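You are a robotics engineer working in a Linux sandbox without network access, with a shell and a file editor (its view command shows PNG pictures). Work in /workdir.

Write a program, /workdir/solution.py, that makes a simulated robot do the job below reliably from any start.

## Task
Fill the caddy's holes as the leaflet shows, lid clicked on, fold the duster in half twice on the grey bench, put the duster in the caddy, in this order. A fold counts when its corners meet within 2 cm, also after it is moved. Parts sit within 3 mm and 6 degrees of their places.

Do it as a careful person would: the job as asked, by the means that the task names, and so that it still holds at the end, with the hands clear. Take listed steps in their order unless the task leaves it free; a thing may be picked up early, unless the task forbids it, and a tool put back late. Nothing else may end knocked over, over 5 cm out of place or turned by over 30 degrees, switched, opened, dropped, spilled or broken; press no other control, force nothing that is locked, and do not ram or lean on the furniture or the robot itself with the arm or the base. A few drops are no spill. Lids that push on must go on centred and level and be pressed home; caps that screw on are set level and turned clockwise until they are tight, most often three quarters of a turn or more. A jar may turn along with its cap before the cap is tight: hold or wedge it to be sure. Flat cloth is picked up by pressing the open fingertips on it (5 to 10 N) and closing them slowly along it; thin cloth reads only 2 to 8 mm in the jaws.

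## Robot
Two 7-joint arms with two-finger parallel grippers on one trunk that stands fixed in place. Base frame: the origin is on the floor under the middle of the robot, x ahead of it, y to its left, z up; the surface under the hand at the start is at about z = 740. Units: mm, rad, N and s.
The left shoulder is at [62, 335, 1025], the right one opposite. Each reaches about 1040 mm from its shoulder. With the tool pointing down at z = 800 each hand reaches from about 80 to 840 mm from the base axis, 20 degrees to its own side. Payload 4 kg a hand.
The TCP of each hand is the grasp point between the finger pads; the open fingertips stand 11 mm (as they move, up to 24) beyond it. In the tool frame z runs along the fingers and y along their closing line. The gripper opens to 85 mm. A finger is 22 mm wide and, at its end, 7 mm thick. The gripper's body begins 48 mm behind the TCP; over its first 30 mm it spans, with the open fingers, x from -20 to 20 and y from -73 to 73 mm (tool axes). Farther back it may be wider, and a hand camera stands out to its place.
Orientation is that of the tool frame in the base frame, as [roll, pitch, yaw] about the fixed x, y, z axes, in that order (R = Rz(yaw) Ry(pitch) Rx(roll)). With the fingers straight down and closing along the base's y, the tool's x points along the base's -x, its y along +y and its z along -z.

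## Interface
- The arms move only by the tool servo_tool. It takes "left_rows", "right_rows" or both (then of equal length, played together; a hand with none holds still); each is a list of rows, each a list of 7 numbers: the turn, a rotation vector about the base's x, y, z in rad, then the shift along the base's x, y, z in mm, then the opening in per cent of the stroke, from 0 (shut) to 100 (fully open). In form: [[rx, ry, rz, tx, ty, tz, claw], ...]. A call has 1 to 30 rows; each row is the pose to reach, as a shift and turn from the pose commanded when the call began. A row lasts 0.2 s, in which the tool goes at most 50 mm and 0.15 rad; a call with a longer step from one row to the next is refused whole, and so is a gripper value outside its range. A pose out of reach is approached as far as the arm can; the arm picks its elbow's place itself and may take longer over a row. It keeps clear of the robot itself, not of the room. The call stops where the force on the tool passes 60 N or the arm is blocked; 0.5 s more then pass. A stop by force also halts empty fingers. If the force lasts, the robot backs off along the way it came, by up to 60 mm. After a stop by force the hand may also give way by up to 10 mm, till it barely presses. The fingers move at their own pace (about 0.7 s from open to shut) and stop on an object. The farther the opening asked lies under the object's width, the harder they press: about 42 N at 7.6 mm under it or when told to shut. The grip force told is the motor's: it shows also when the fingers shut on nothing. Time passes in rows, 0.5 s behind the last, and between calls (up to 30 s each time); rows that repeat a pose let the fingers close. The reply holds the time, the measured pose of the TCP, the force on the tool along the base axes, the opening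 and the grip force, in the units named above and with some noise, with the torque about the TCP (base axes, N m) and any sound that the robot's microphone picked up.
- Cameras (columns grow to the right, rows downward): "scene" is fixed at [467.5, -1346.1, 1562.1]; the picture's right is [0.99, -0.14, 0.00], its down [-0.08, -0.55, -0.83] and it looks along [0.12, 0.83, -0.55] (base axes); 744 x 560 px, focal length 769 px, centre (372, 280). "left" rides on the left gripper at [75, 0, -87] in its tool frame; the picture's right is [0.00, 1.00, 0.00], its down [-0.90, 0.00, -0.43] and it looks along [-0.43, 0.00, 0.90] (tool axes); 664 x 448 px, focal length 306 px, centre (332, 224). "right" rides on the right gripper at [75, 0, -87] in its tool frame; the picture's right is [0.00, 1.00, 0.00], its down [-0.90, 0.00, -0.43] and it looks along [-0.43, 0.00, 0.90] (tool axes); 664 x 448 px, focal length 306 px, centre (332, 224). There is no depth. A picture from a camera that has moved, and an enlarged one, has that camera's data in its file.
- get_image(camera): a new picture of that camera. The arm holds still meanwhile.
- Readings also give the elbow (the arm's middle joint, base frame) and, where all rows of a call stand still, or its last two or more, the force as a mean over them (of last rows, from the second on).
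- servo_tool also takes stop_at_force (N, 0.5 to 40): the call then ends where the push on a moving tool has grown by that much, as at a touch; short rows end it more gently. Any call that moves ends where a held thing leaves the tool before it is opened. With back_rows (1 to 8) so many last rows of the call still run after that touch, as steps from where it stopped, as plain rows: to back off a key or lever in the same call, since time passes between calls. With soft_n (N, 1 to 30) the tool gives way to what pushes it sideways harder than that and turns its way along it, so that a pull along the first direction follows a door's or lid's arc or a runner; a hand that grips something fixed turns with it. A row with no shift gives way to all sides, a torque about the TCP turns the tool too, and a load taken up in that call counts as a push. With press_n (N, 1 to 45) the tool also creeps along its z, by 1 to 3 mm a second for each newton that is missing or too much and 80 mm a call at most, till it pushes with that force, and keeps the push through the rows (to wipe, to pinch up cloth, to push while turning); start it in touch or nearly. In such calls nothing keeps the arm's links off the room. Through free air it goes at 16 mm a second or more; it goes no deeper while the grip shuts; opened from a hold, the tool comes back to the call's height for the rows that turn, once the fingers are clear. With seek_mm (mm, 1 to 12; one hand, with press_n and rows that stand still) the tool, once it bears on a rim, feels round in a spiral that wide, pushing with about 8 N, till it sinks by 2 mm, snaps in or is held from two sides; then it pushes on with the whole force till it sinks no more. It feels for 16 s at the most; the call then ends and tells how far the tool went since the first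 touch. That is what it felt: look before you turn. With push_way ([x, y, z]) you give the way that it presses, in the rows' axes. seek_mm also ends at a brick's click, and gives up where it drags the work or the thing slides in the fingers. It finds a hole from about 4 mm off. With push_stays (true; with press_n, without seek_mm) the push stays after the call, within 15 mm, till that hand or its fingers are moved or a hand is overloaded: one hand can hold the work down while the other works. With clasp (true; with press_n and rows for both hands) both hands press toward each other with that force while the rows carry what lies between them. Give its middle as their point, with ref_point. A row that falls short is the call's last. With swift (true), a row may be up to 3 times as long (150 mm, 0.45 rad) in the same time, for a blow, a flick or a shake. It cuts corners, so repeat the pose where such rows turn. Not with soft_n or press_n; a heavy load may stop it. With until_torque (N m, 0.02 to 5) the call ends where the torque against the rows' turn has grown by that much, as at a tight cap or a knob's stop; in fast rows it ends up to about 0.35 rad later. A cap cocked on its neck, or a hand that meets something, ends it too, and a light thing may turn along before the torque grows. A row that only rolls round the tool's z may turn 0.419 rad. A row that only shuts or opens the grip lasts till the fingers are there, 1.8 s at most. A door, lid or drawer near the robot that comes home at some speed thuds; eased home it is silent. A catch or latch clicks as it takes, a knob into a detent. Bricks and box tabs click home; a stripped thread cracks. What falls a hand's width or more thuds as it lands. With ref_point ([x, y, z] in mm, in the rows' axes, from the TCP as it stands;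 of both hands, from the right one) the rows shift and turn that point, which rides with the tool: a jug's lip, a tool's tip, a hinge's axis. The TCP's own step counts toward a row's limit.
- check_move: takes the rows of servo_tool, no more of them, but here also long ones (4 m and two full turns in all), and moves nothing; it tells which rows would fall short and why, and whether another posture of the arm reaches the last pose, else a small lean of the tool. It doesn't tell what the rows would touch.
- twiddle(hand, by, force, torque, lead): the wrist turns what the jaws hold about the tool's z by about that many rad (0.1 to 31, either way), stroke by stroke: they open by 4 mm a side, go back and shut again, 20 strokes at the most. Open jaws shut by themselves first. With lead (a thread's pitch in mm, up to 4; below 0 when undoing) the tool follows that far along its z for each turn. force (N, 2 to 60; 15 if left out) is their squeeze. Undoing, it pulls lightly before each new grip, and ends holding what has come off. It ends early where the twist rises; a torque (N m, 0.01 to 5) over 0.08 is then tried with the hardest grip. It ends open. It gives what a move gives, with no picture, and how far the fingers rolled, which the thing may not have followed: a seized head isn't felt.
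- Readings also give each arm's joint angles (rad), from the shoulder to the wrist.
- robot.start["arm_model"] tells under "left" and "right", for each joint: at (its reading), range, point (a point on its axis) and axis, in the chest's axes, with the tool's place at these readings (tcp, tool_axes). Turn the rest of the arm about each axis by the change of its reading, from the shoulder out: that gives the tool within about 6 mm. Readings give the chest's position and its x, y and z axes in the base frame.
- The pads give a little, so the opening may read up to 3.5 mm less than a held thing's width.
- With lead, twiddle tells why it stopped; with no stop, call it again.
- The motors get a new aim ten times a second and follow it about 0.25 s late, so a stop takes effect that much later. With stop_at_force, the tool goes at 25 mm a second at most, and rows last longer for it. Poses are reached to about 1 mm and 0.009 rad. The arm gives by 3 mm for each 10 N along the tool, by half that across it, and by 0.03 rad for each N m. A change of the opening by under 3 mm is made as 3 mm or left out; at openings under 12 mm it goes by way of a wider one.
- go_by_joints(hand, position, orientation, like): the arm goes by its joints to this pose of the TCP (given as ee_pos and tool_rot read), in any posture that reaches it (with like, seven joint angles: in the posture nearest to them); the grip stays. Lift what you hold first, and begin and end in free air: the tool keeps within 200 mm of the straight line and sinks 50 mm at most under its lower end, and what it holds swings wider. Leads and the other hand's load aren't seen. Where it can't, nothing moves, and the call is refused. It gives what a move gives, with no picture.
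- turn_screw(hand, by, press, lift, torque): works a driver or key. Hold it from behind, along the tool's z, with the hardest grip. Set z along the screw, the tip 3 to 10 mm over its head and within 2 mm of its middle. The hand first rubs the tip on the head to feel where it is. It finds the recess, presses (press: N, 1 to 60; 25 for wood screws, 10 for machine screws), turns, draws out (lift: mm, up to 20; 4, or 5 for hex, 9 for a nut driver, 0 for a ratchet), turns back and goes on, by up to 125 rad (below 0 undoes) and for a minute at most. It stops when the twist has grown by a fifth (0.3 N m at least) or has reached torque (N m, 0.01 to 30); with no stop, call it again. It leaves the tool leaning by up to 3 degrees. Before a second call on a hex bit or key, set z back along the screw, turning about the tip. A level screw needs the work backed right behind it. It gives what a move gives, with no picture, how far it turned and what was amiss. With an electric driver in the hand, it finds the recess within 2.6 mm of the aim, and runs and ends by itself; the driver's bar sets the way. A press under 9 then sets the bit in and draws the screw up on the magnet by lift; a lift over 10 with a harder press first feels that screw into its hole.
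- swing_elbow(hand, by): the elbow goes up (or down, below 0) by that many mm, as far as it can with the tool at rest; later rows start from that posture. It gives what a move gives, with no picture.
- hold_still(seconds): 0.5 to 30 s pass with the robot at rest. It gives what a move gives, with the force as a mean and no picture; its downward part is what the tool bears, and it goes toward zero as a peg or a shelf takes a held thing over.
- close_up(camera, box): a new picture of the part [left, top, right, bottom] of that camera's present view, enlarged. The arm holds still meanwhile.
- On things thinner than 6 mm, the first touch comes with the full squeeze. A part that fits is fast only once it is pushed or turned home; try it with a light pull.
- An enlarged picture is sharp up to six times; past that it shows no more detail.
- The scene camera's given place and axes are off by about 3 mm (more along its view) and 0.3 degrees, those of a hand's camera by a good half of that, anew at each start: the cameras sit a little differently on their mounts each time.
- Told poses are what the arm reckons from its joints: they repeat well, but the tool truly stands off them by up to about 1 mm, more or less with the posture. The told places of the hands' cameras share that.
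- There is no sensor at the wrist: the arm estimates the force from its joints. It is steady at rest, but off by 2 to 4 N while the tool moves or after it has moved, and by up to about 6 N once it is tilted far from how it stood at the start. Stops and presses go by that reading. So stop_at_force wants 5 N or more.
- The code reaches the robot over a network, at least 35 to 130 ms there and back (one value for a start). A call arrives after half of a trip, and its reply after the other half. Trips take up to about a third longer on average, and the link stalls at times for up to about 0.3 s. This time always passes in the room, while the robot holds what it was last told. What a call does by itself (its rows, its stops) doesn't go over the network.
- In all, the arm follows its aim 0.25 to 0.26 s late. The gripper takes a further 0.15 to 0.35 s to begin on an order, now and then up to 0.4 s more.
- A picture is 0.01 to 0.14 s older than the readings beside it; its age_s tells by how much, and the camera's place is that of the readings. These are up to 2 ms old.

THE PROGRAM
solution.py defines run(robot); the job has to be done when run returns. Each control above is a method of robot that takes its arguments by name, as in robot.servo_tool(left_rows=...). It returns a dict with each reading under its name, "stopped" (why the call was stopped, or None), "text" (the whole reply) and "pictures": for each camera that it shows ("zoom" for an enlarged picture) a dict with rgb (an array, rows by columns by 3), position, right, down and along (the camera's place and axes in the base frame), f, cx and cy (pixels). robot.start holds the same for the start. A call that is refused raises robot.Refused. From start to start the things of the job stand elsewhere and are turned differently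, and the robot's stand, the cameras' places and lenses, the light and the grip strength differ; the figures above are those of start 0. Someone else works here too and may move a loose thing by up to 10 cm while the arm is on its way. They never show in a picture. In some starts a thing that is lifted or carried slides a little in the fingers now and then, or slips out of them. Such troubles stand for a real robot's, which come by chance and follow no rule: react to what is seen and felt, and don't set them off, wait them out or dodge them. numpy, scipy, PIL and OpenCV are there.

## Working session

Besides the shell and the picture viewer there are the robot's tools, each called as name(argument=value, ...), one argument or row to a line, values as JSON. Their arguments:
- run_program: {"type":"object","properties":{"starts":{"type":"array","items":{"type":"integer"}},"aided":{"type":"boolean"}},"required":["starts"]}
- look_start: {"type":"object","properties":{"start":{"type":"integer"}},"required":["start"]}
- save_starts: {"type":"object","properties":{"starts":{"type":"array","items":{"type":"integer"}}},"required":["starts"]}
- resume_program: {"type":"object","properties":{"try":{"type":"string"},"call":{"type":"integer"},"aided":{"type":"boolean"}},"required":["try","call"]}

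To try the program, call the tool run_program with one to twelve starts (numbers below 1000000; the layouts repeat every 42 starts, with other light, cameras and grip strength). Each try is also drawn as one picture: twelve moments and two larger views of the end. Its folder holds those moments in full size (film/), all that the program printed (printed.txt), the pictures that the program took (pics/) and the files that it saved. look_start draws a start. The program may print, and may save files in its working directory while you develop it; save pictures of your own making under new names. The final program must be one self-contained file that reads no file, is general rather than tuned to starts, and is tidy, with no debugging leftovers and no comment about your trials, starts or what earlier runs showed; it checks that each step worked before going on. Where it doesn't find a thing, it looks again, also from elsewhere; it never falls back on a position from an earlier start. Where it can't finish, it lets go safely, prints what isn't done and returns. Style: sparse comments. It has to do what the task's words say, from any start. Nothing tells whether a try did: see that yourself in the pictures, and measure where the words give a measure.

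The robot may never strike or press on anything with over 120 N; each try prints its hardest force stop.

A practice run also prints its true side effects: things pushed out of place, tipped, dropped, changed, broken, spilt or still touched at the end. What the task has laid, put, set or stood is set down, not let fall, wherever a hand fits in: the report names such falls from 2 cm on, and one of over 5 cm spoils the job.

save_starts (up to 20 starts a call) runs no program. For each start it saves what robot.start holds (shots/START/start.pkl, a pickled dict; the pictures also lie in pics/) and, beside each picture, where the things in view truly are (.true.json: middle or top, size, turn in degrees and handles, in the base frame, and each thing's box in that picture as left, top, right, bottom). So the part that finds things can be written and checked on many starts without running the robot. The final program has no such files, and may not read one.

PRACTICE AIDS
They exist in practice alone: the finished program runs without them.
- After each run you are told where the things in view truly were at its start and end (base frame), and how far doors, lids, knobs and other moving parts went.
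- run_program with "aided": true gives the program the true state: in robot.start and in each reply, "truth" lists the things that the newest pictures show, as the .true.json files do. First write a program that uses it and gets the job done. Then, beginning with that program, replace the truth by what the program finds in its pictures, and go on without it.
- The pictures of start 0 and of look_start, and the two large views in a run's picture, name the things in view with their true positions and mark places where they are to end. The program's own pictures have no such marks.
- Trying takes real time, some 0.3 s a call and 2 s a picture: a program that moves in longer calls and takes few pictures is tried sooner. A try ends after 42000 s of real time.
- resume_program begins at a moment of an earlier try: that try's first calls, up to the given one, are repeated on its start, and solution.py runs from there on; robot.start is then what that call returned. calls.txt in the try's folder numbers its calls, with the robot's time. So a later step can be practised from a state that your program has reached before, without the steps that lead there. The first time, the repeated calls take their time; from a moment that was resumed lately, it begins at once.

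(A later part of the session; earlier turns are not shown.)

View /workdir/tmp/bar537.png

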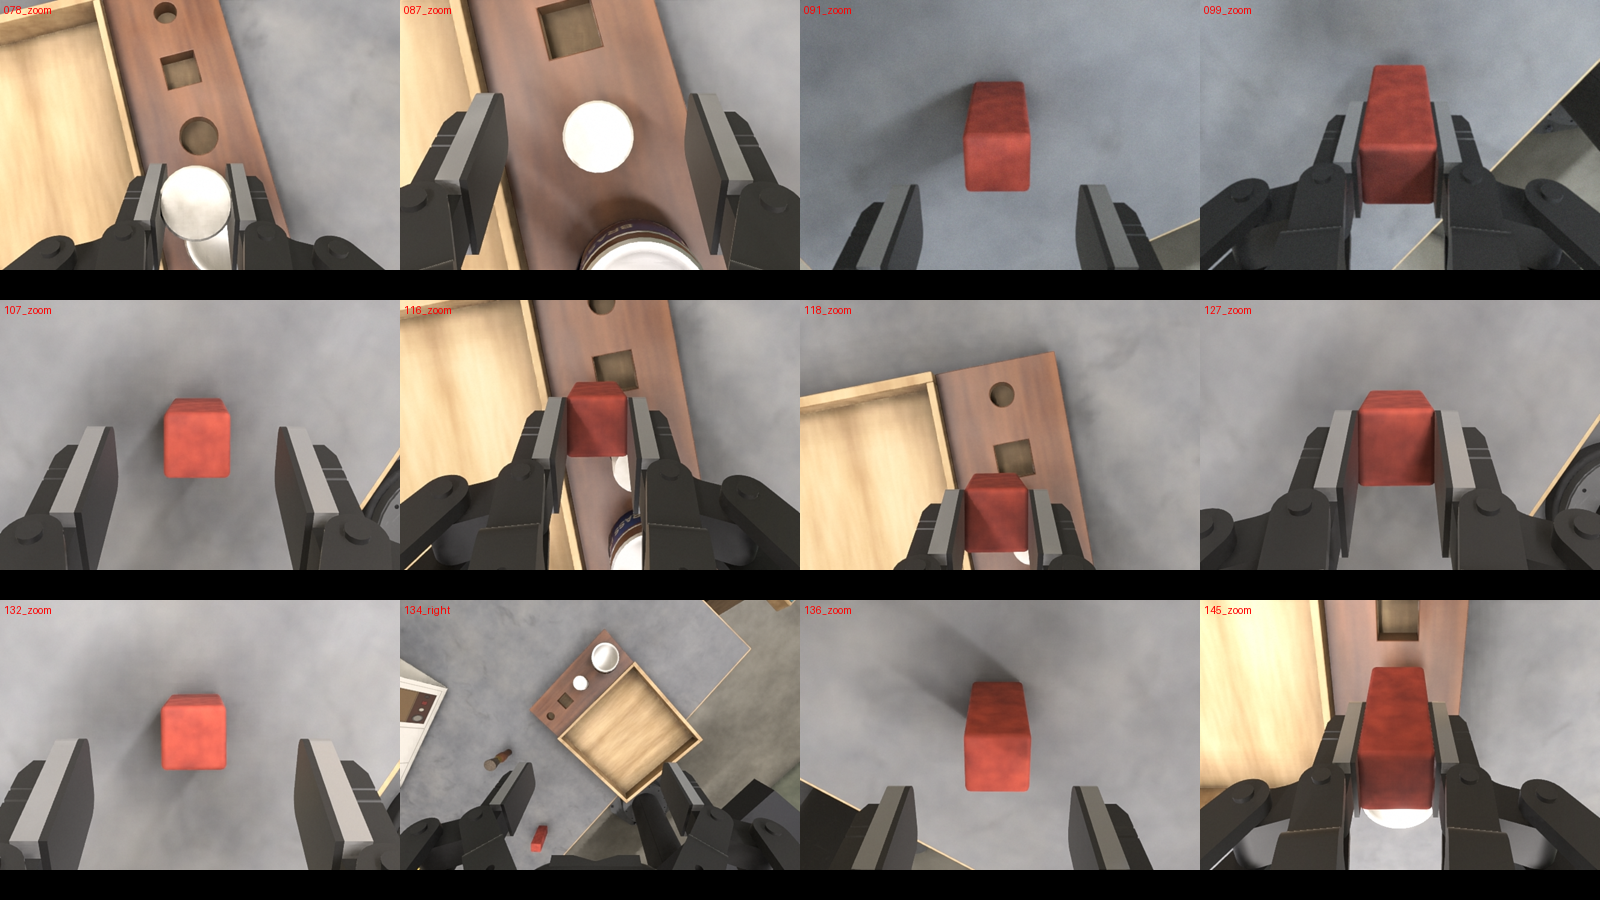

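View /workdir/runs/117_start528/film.png

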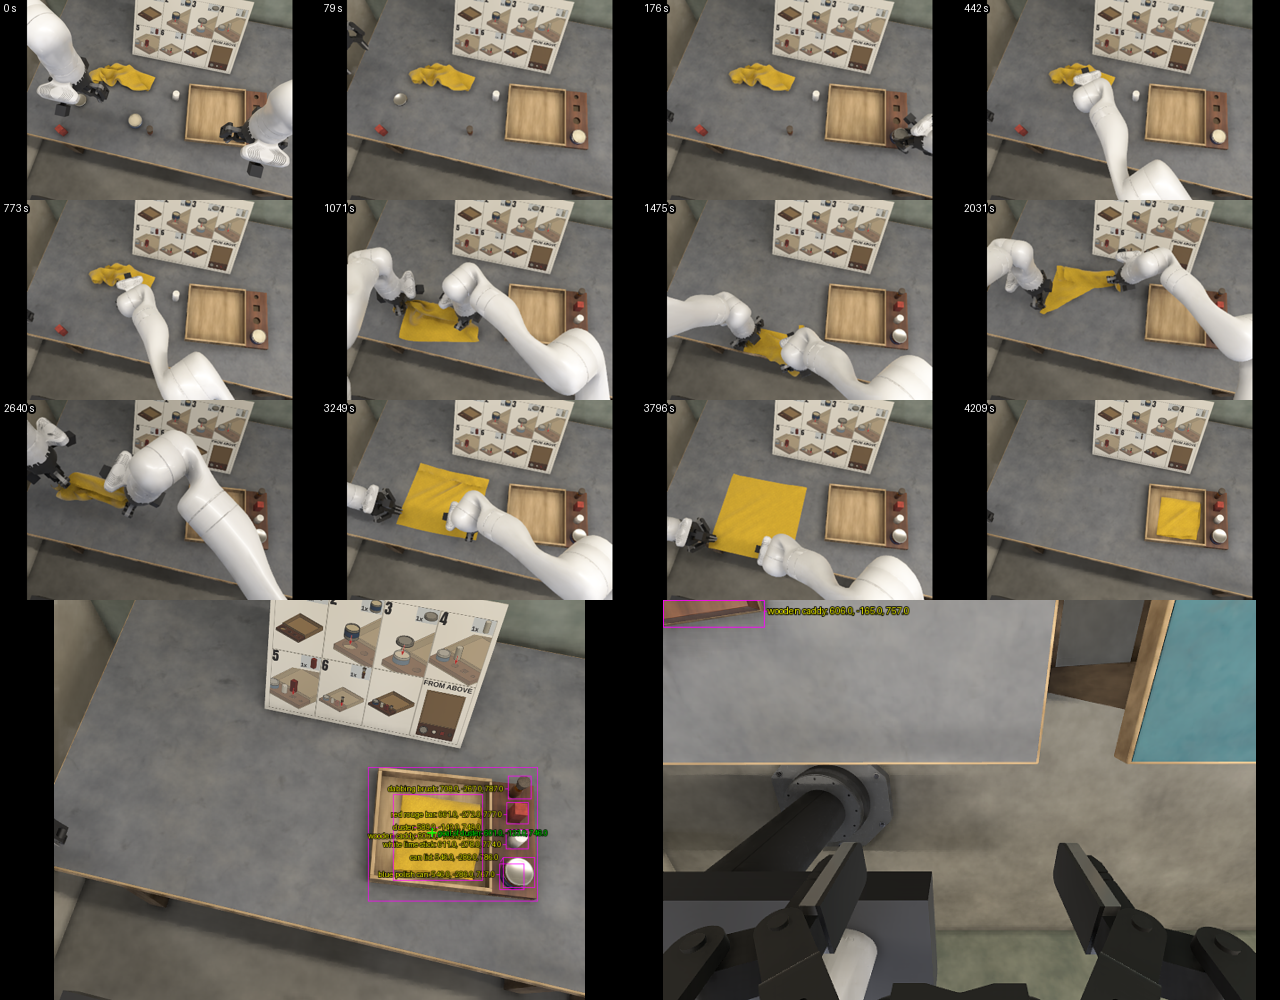

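```bash
cd /workdir && sed -n '395,560p' src/d_parts.py; grep -n "did not reach its place" -B22 -A3 src/c_world.py src/a_motion.py | cut -d- -f3- | head -90; ls runs/117_start528/pics | grep png | sed -n '1,130p' | sed 's/.png//' | tr '\n' ' '; python3 - <<'EOF'
from PIL import Image, ImageDraw
import glob
F=sorted(glob.glob('/workdir/runs/117_start528/film/*.png'))[2:6]
S=Image.new('RGB',(1400,1050))
for i,f in enumerate(F):
    im=Image.open(f).convert('RGB').resize((700,525)); ImageDraw.Draw(im).text((4,4),f.split('/')[-1],fill='red'); S.paste(im,(i%2*700,i//2*525))
S.save('/workdir/tmp/a.png')
EOF
```

```text
        clear = rig.pos(hand)
        touch = self.place.parts["lid"][0] + 12.5 * UP - lowest_tip(axes, 12)
        rig.jaws({hand: 12}, 2)
        rig.move(hand, touch + 8 * UP, axes, speed=70)
        rig.move(hand, touch + 2 * UP, axes, speed=12)
        for force in (8, 15, 22, 30, 38, 45):
            if force == 15 and rig.pos(hand)[2] > touch[2] + 3.5:
                self.feel_round(hand)
            if force <= 15 or "snap" not in rig.sounds:
                rig.jaws({hand: 12}, 2, press_n=force, push_way=[0, 0, -1])
                note("press", force, rig.pos(hand) - touch, rig.force(hand), rig.sounds)
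        rig.shift(hand, 15 * UP, speed=40)
        rig.move(hand, clear, axes, claw=70)
        if "snap" not in rig.sounds:
            self.upside_down = self.fell
            raise Failed("the lid did not click on")

    def open_wide(self, hand, name, pos):
        """Opens the jaws for a part as far as there is room with the hand at this place."""
        widths = GRIPS[name][0] + np.array([10, 18, 26])
        rooms = np.array([self.place.clearance(placed(hand_balls(width), pos, self.rig.axes(hand)), [name]) for width in widths])
        self.rig.jaws({hand: widths[rooms > min(rooms[0], 5) - 0.3].max()}, 3)

    def let_go(self, hand, name, pose):
        self.open_wide(hand, name, self.rig.pos(hand))
        self.place.parts[name] = pose
        self.rig.shift(hand, headroom(name, pose[1]) * UP, speed=60)

    def set_down(self, hand, name, pose, axes):
        axes = self.carry(hand, name, pose[0] + 30 * UP, axes)
        self.rig.move(hand, pose[0] - axes @ self.hold[0] - 2 * UP, axes, speed=25, stop_at_force=10)
        self.let_go(hand, name, (pose[0], axes @ self.hold[1]))

    def turn_over(self, giver, name, spot):
        """Passes the held part to the other hand, which takes it by its other end and stands it on the spot."""
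        place, rig, taker = self.place, self.rig, OTHER[giver]
        width, height, depth = GRIPS[name]
        pitch = math.asin(self.source[1][2, 0]) + math.pi / 2
        self.carry(giver, name, at((min(spot[0], 520), 0), 930), tool_axes(-SIDE[giver] * math.pi / 2, pitch))
        axes = leaning(0.0, [0, SIDE[giver] * math.pi / 2])
        foot = fingertip(width) - depth + height
        pos = self.held_pose(giver)[0] - (foot - SIZES[name][1]) * axes[:, 2]
        place.travel(taker, pos - 90 * axes[:, 2], axes, claw=width + 20)
        rig.move(taker, pos, axes, speed=60)
        rig.jaws({taker: width - 10}, 4)
        if abs(rig.width(taker) - width) > 4:
            rig.jaws({taker: STROKE})
            rig.shift(taker, -90 * axes[:, 2])
            raise Failed(f"the {name} could not be passed from hand to hand")
        rig.jaws({giver: width + 20}, 3)
        rig.shift(giver, -90 * rig.axes(giver)[:, 2])
        self.hand, self.hold, self.tilt = taker, (foot * UP, tool_axes(0.0).T), 0.0
        self.source, self.upside_down = ((spot, np.eye(3)), tool_axes(0.0)), False
        place.park(giver)
        self.set_down(taker, name, *self.source)

    def ways_aside(self, name):
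        """Plans that stand a part on a free spot."""
        goals = [(spot, np.eye(3)) for spot in self.free_spots(None)[:12:6]]
        return [(*self.carry_plan(hand, name, self.place.parts[name], goal), goal) for goal in goals for hand in HANDS]

    def advance(self, name):
        """Carries a part one stage on its way, or a neighbour out of the way; tells whether the part is in its place."""
        parts = self.place.parts
        plans = [(*plan, name) for plan in (self.ways_up if is_lying(parts[name][1]) else self.ways_onward)(name)]
        for other in PARTS[PARTS.index(name) + 1:]:
            blocked = all(plan[0] == math.inf for plan in plans)
            if blocked and other in parts and not is_lying(parts[other][1]) and norm(parts[other][0] - parts[name][0]) < 110:
                plans += [(*plan, other) for plan in self.ways_aside(other)]
        cost, hand, pick, put, goal, name = cheapest(plans + [(math.inf, None, None, None, None, name)])
        note("plan", name, np.array([p[0] for p in plans]), hand, goal is None)
        if cost == math.inf:
            self.draw_loose(name)
            return False
        self.hand, self.part = hand, name
        self.place.park(OTHER[hand])
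        self.pick(hand, name, pick)
        if self.upside_down:
            self.turn_over(hand, name, self.free_spots(name)[0])
        elif goal is not None:
            self.set_down(hand, name, goal, put)
        else:
            self.insert(hand, name, put)
            return True
        return False

    def put_back(self, hand, name):
        """Sets the held part down as it was taken, or else in the same way on a free spot."""
        (origin, own), axes = self.source
        goals = [self.source]
        for spot, swing in itertools.product(self.free_spots(None)[:24:8], (0, 1.2, -1.2)):
            spin = turn((bearing(spot - SHOULDER[hand]) + swing - heading_of(axes)) * UP)
            goals.append(((spot + (origin[2] - self.place.ground(origin)) * UP, spin @ own), spin @ axes))
        for goal in goals:
            with contextlib.suppress(Failed):
                self.set_down(hand, name, *goal)
                self.lost_at = None
                return
        self.lost_at = self.rig.pos(hand)
        self.place.unload(hand)

    def recover(self, name):
        """Frees the hand after a trouble, and forgets where the part is unless it is in sight."""
        place, rig, hand = self.place, self.rig, self.hand
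        if name not in place.parts:
            self.lost_at = rig.pos(hand)
        elif rig.is_loaded(hand):
            rig.jaws({hand: min(rig.width(hand) + 10, STROKE)}, 3)
        rig.shift(hand, max(0.0, 850 - rig.pos(hand)[2]) * UP, speed=60)
        if rig.is_loaded(hand):
            self.put_back(hand, name)
        self.fell |= name not in place.parts
        if name in place.parts and not self.sight(hand, name):
            self.forget(name)
        place.seek_caddy()

    def forget(self, name):
        spot = row_of(name, *self.place.parts.pop(name))[:2]
        self.empty.append(spot)
        self.lost_at = spot if self.lost_at is None else self.lost_at

    def fit(self, name):
        self.lost_at, self.empty, self.fell, self.upside_down = None, [], False, False
        for _ in range(30):
            self.hand = None
            if name not in self.place.parts and not self.place.seek_part(name, self.lost_at, self.empty):
                if not self.empty:
                    raise Failed(f"the {name} was not found")
                self.empty = []
                continue
            try:
                if self.advance(name):
                    self.fitted.add(name)
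                    return
            except Failed as trouble:
                print(f"{trouble}; trying again")
                note("TROUBLE", trouble)
                if self.hand is None:
                    self.forget(name)
                else:
                    with contextlib.suppress(Failed):
                        self.recover(self.part)
        raise Failed(f"the {name} could not be put in its place")

    def fill(self):
        """Fits the parts in the leaflet's order, and again those that are then not seen in their places."""
        for _ in range(3):
            for name in PARTS:
                if name not in self.fitted:
                    self.fit(name)
            for name in self.missing(PARTS[1:]):
                try:
                    self.square_up(name)
                except Failed:
                    self.fitted.remove(name)
            if len(self.fitted) == len(PARTS):
                return
        raise Failed("the parts do not stay in their places")

    def travel(self, hand, pos, axes, claw=None, load=None):
        """Brings a hand through free air to a pose; load is balls in its tool frame."""
        rig = self.rig
        loaded = load is not None
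        balls = np.concatenate([hand_balls(max(rig.width(hand), claw or 0))] + [load] * loaded)
        if rig.is_at(hand, pos, axes, 1.0) and claw in (None, rig.claw[hand]):
            return
        for attempt in range(3):
            if attempt == 2 and not loaded:
                self.unwind(hand)
            self.straighten(hand, 40 if attempt == 0 else 2)
            fault, goals = self.route(hand, pos, axes, balls, loaded)
            fault > 4 and note("ROUTE fault", hand, attempt, float(fault), pos, rig.joints(hand))
            if fault > (4, 8, 16)[attempt]:
                continue
            held = rig.width(hand)
            rig.follow({hand: goals}, {hand: claw}, 140 if loaded else 185)
            if loaded and rig.width(hand) < (held - 2.5 if held > 10 else 0.5):
                raise Failed("the load left the fingers")
            if rig.is_at(hand, pos, axes):
                return
src/c_world.py:214:        raise Failed(f"the {hand} hand did not reach its place")

    def straighten(self, hand, sag):
        """Brings an arm's elbow back up if it has sunk by more than sag."""
000_left 000_right 000_scene 003_left 004_right 005_scene 006_zoom 007_zoom 009_left 012_right 016_zoom 025_zoom 026_zoom 036_zoom 040_zoom 050_right 052_left 054_left 058_zoom 069_right 072_left 074_left 078_zoom 087_zoom 088_zoom 094_right 096_left 098_left 1000_left 1018_left 102_zoom 1045_right 1048_left 1049_right 1050_zoom 1051_zoom 1072_right 1078_right 1099_left 1102_left 1103_right 1104_zoom 1105_zoom 110_zoom 111_zoom 1126_left 1130_left 1131_right 1132_zoom 1133_zoom 1143_left 1144_right 1145_zoom 1146_zoom 1156_left 1157_right 1158_zoom 1159_zoom 1178_right 1181_left 1182_right 1183_zoom 1184_zoom 1196_zoom 1197_zoom 1204_zoom 1205_zoom 1210_left 1211_right 1212_zoom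 1213_zoom 1232_left 1238_left 124_zoom 1256_right 1262_right 1281_left 1284_left 1285_right 1286_zoom 1287_zoom 128_zoom 1298_right 130_right 1320_left 133_zoom 1341_left 1365_right 1368_left 1369_right 1370_zoom 1371_zoom 1396_left 1401_left 1402_right 1403_zoom 1404_zoom 1416_zoom 1417_zoom 1425_zoom 1426_zoom 1442_left 1443_right 1444_zoom 1445_zoom 144_zoom 1457_zoom 1458_zoom 1465_zoom 1466_zoom 1469_zoom 1470_zoom 1477_left 1478_right 1479_zoom 1480_zoom 1492_zoom 1493_zoom 149_zoom 1500_zoom 1501_zoom 1504_zoom 1505_zoom 1511_left 1512_right 1514_left 1515_right 1516_zoom 1517_zoom 151_right 
```

View /workdir/tmp/a.png

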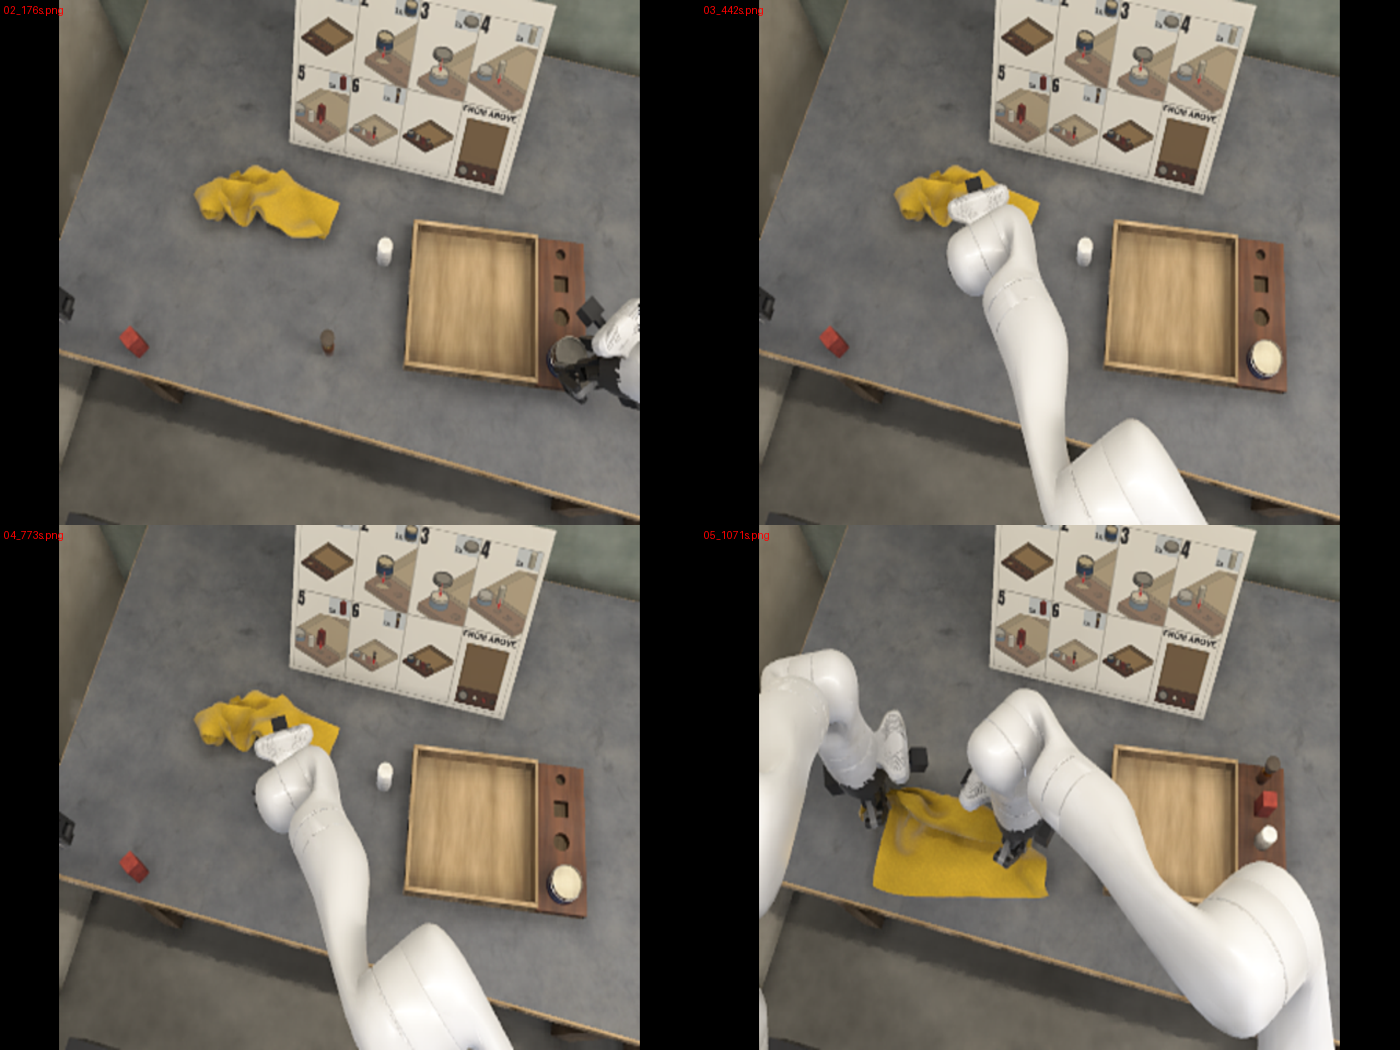

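```bash
cd /workdir && cmp solution.py tmp/solution_117.py && echo same && cat src/i_run.py && python3 - <<'EOF'
from PIL import Image, ImageDraw
import glob,os
S=Image.new('RGB',(1800,1320)); k=0
for s in (530,531):
    F=sorted(glob.glob('/workdir/runs/117_start%d/pics/*.png'%s),key=lambda f:int(os.path.basename(f).split('_')[0]))[10:58]
    for f in F:
        im=Image.open(f).convert('RGB').resize((150,110)); ImageDraw.Draw(im).text((2,2),'%d %s'%(s,os.path.basename(f)[:5]),fill='red'); S.paste(im,(k%12*150,k//12*110)); k+=1
for i,f in enumerate(sorted(glob.glob('/workdir/runs/117_start529/film/*.png'))[:12]):
    im=Image.open(f).convert('RGB').resize((300,220)); ImageDraw.Draw(im).text((2,2),'529 '+os.path.basename(f),fill='red'); S.paste(im,(i%6*300,880+i//6*220))
S.save('/workdir/tmp/a.png')
EOF
```

```text
same
def stand_clear(place):
    """Sets down what the hands still hold and parks them."""
    for hand in HANDS:
        with contextlib.suppress(Failed):
            place.unload(hand)
            place.park(hand)


def run(robot):
    place = Workplace(Rig(robot))
    filler, duster_is_away = Filler(place), False
    try:
        place.find_parts(place.survey())
        filler.fill()
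        stand_clear(place)
        dev_filled(place)
        Duster(place).put_away()
        duster_is_away = True
        filler.fill()
    except Failed as trouble:
        print(f"Stopping: {trouble}.")
    finally:
        stand_clear(place)
    for name in PARTS:
        if name not in filler.fitted:
            print(f"Not done: the {name} is not in its place.")
    if not duster_is_away:
        print("Not done: the duster does not lie folded twice in the caddy.")
```

View /workdir/tmp/a.png

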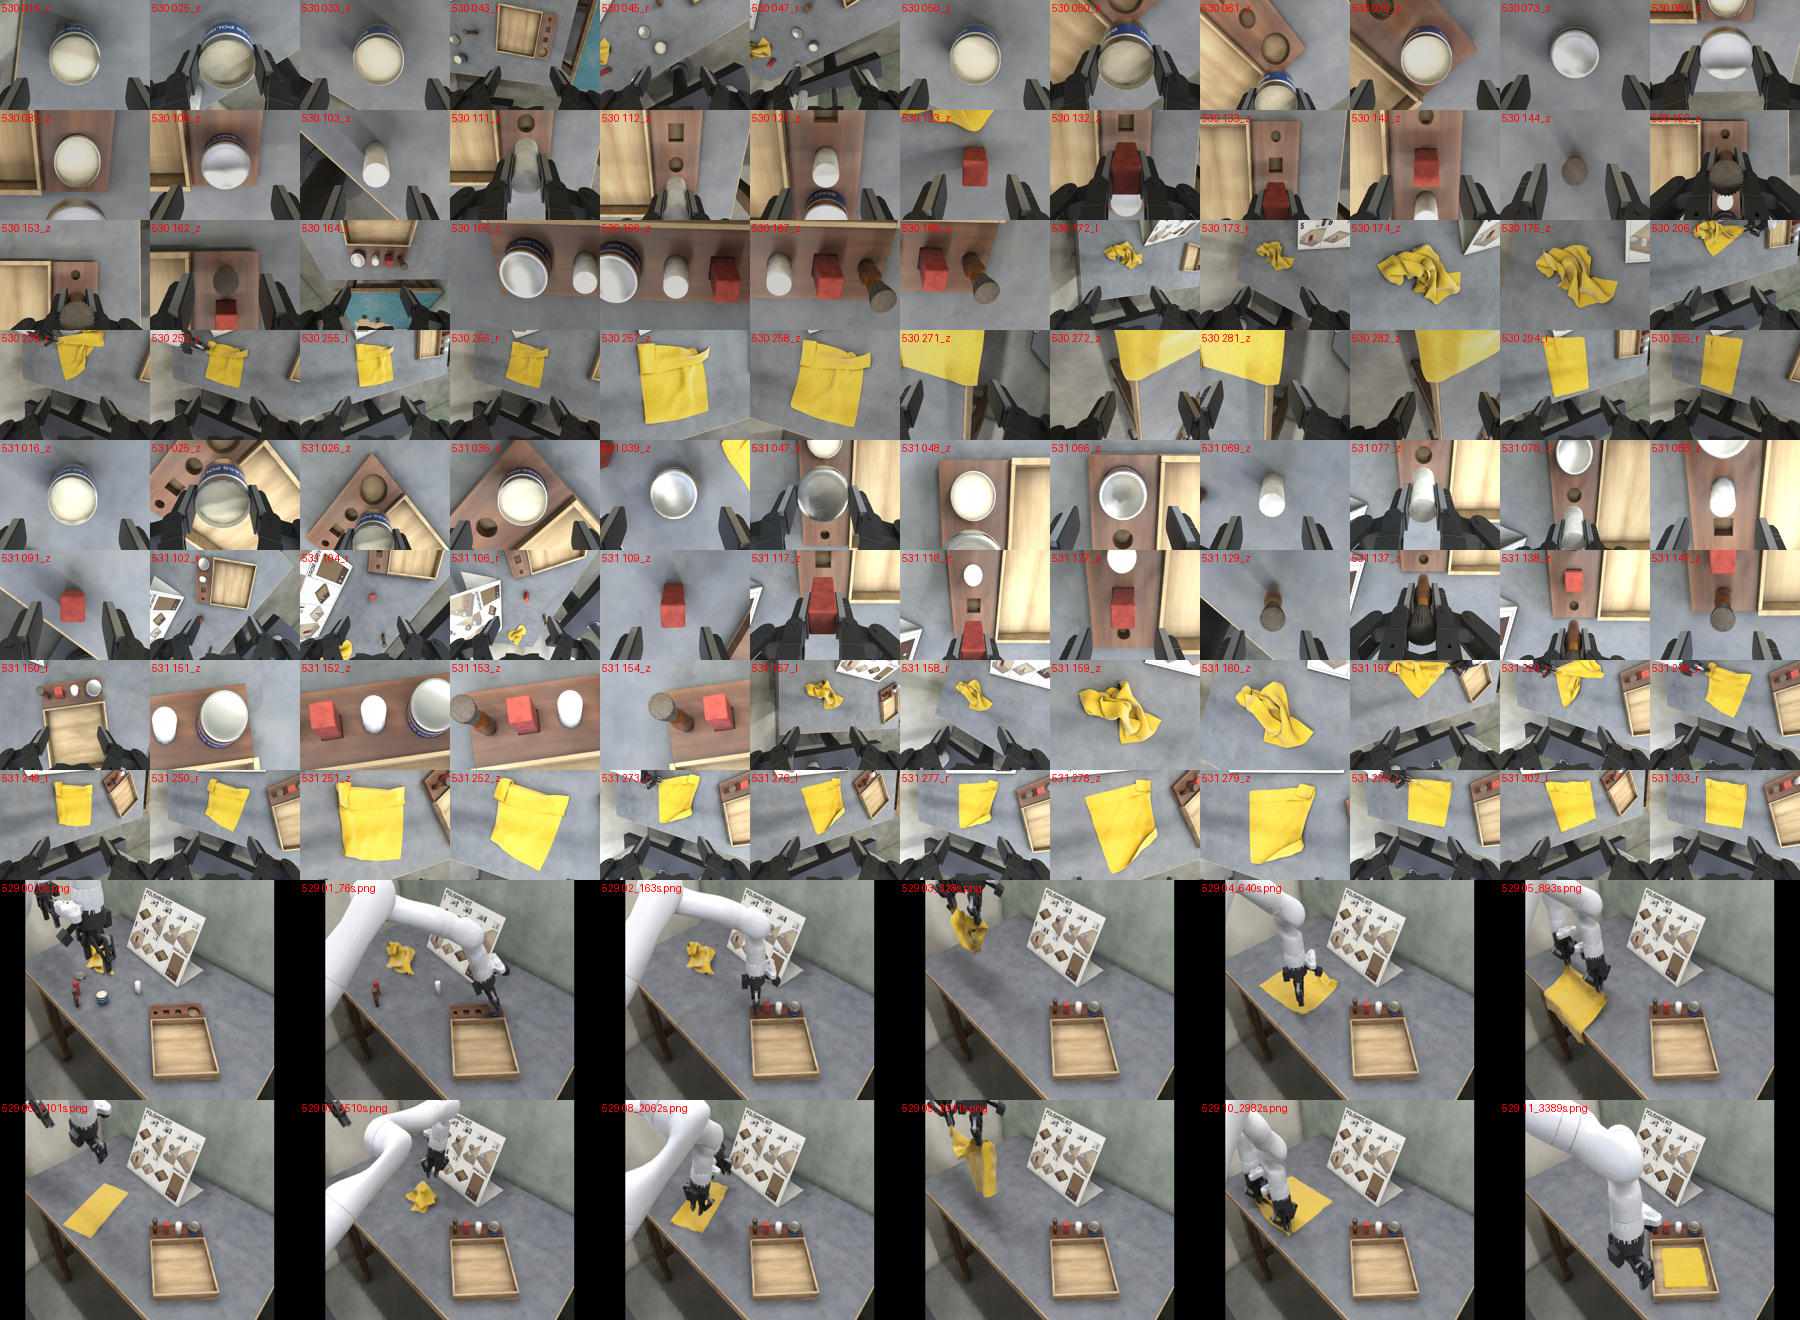

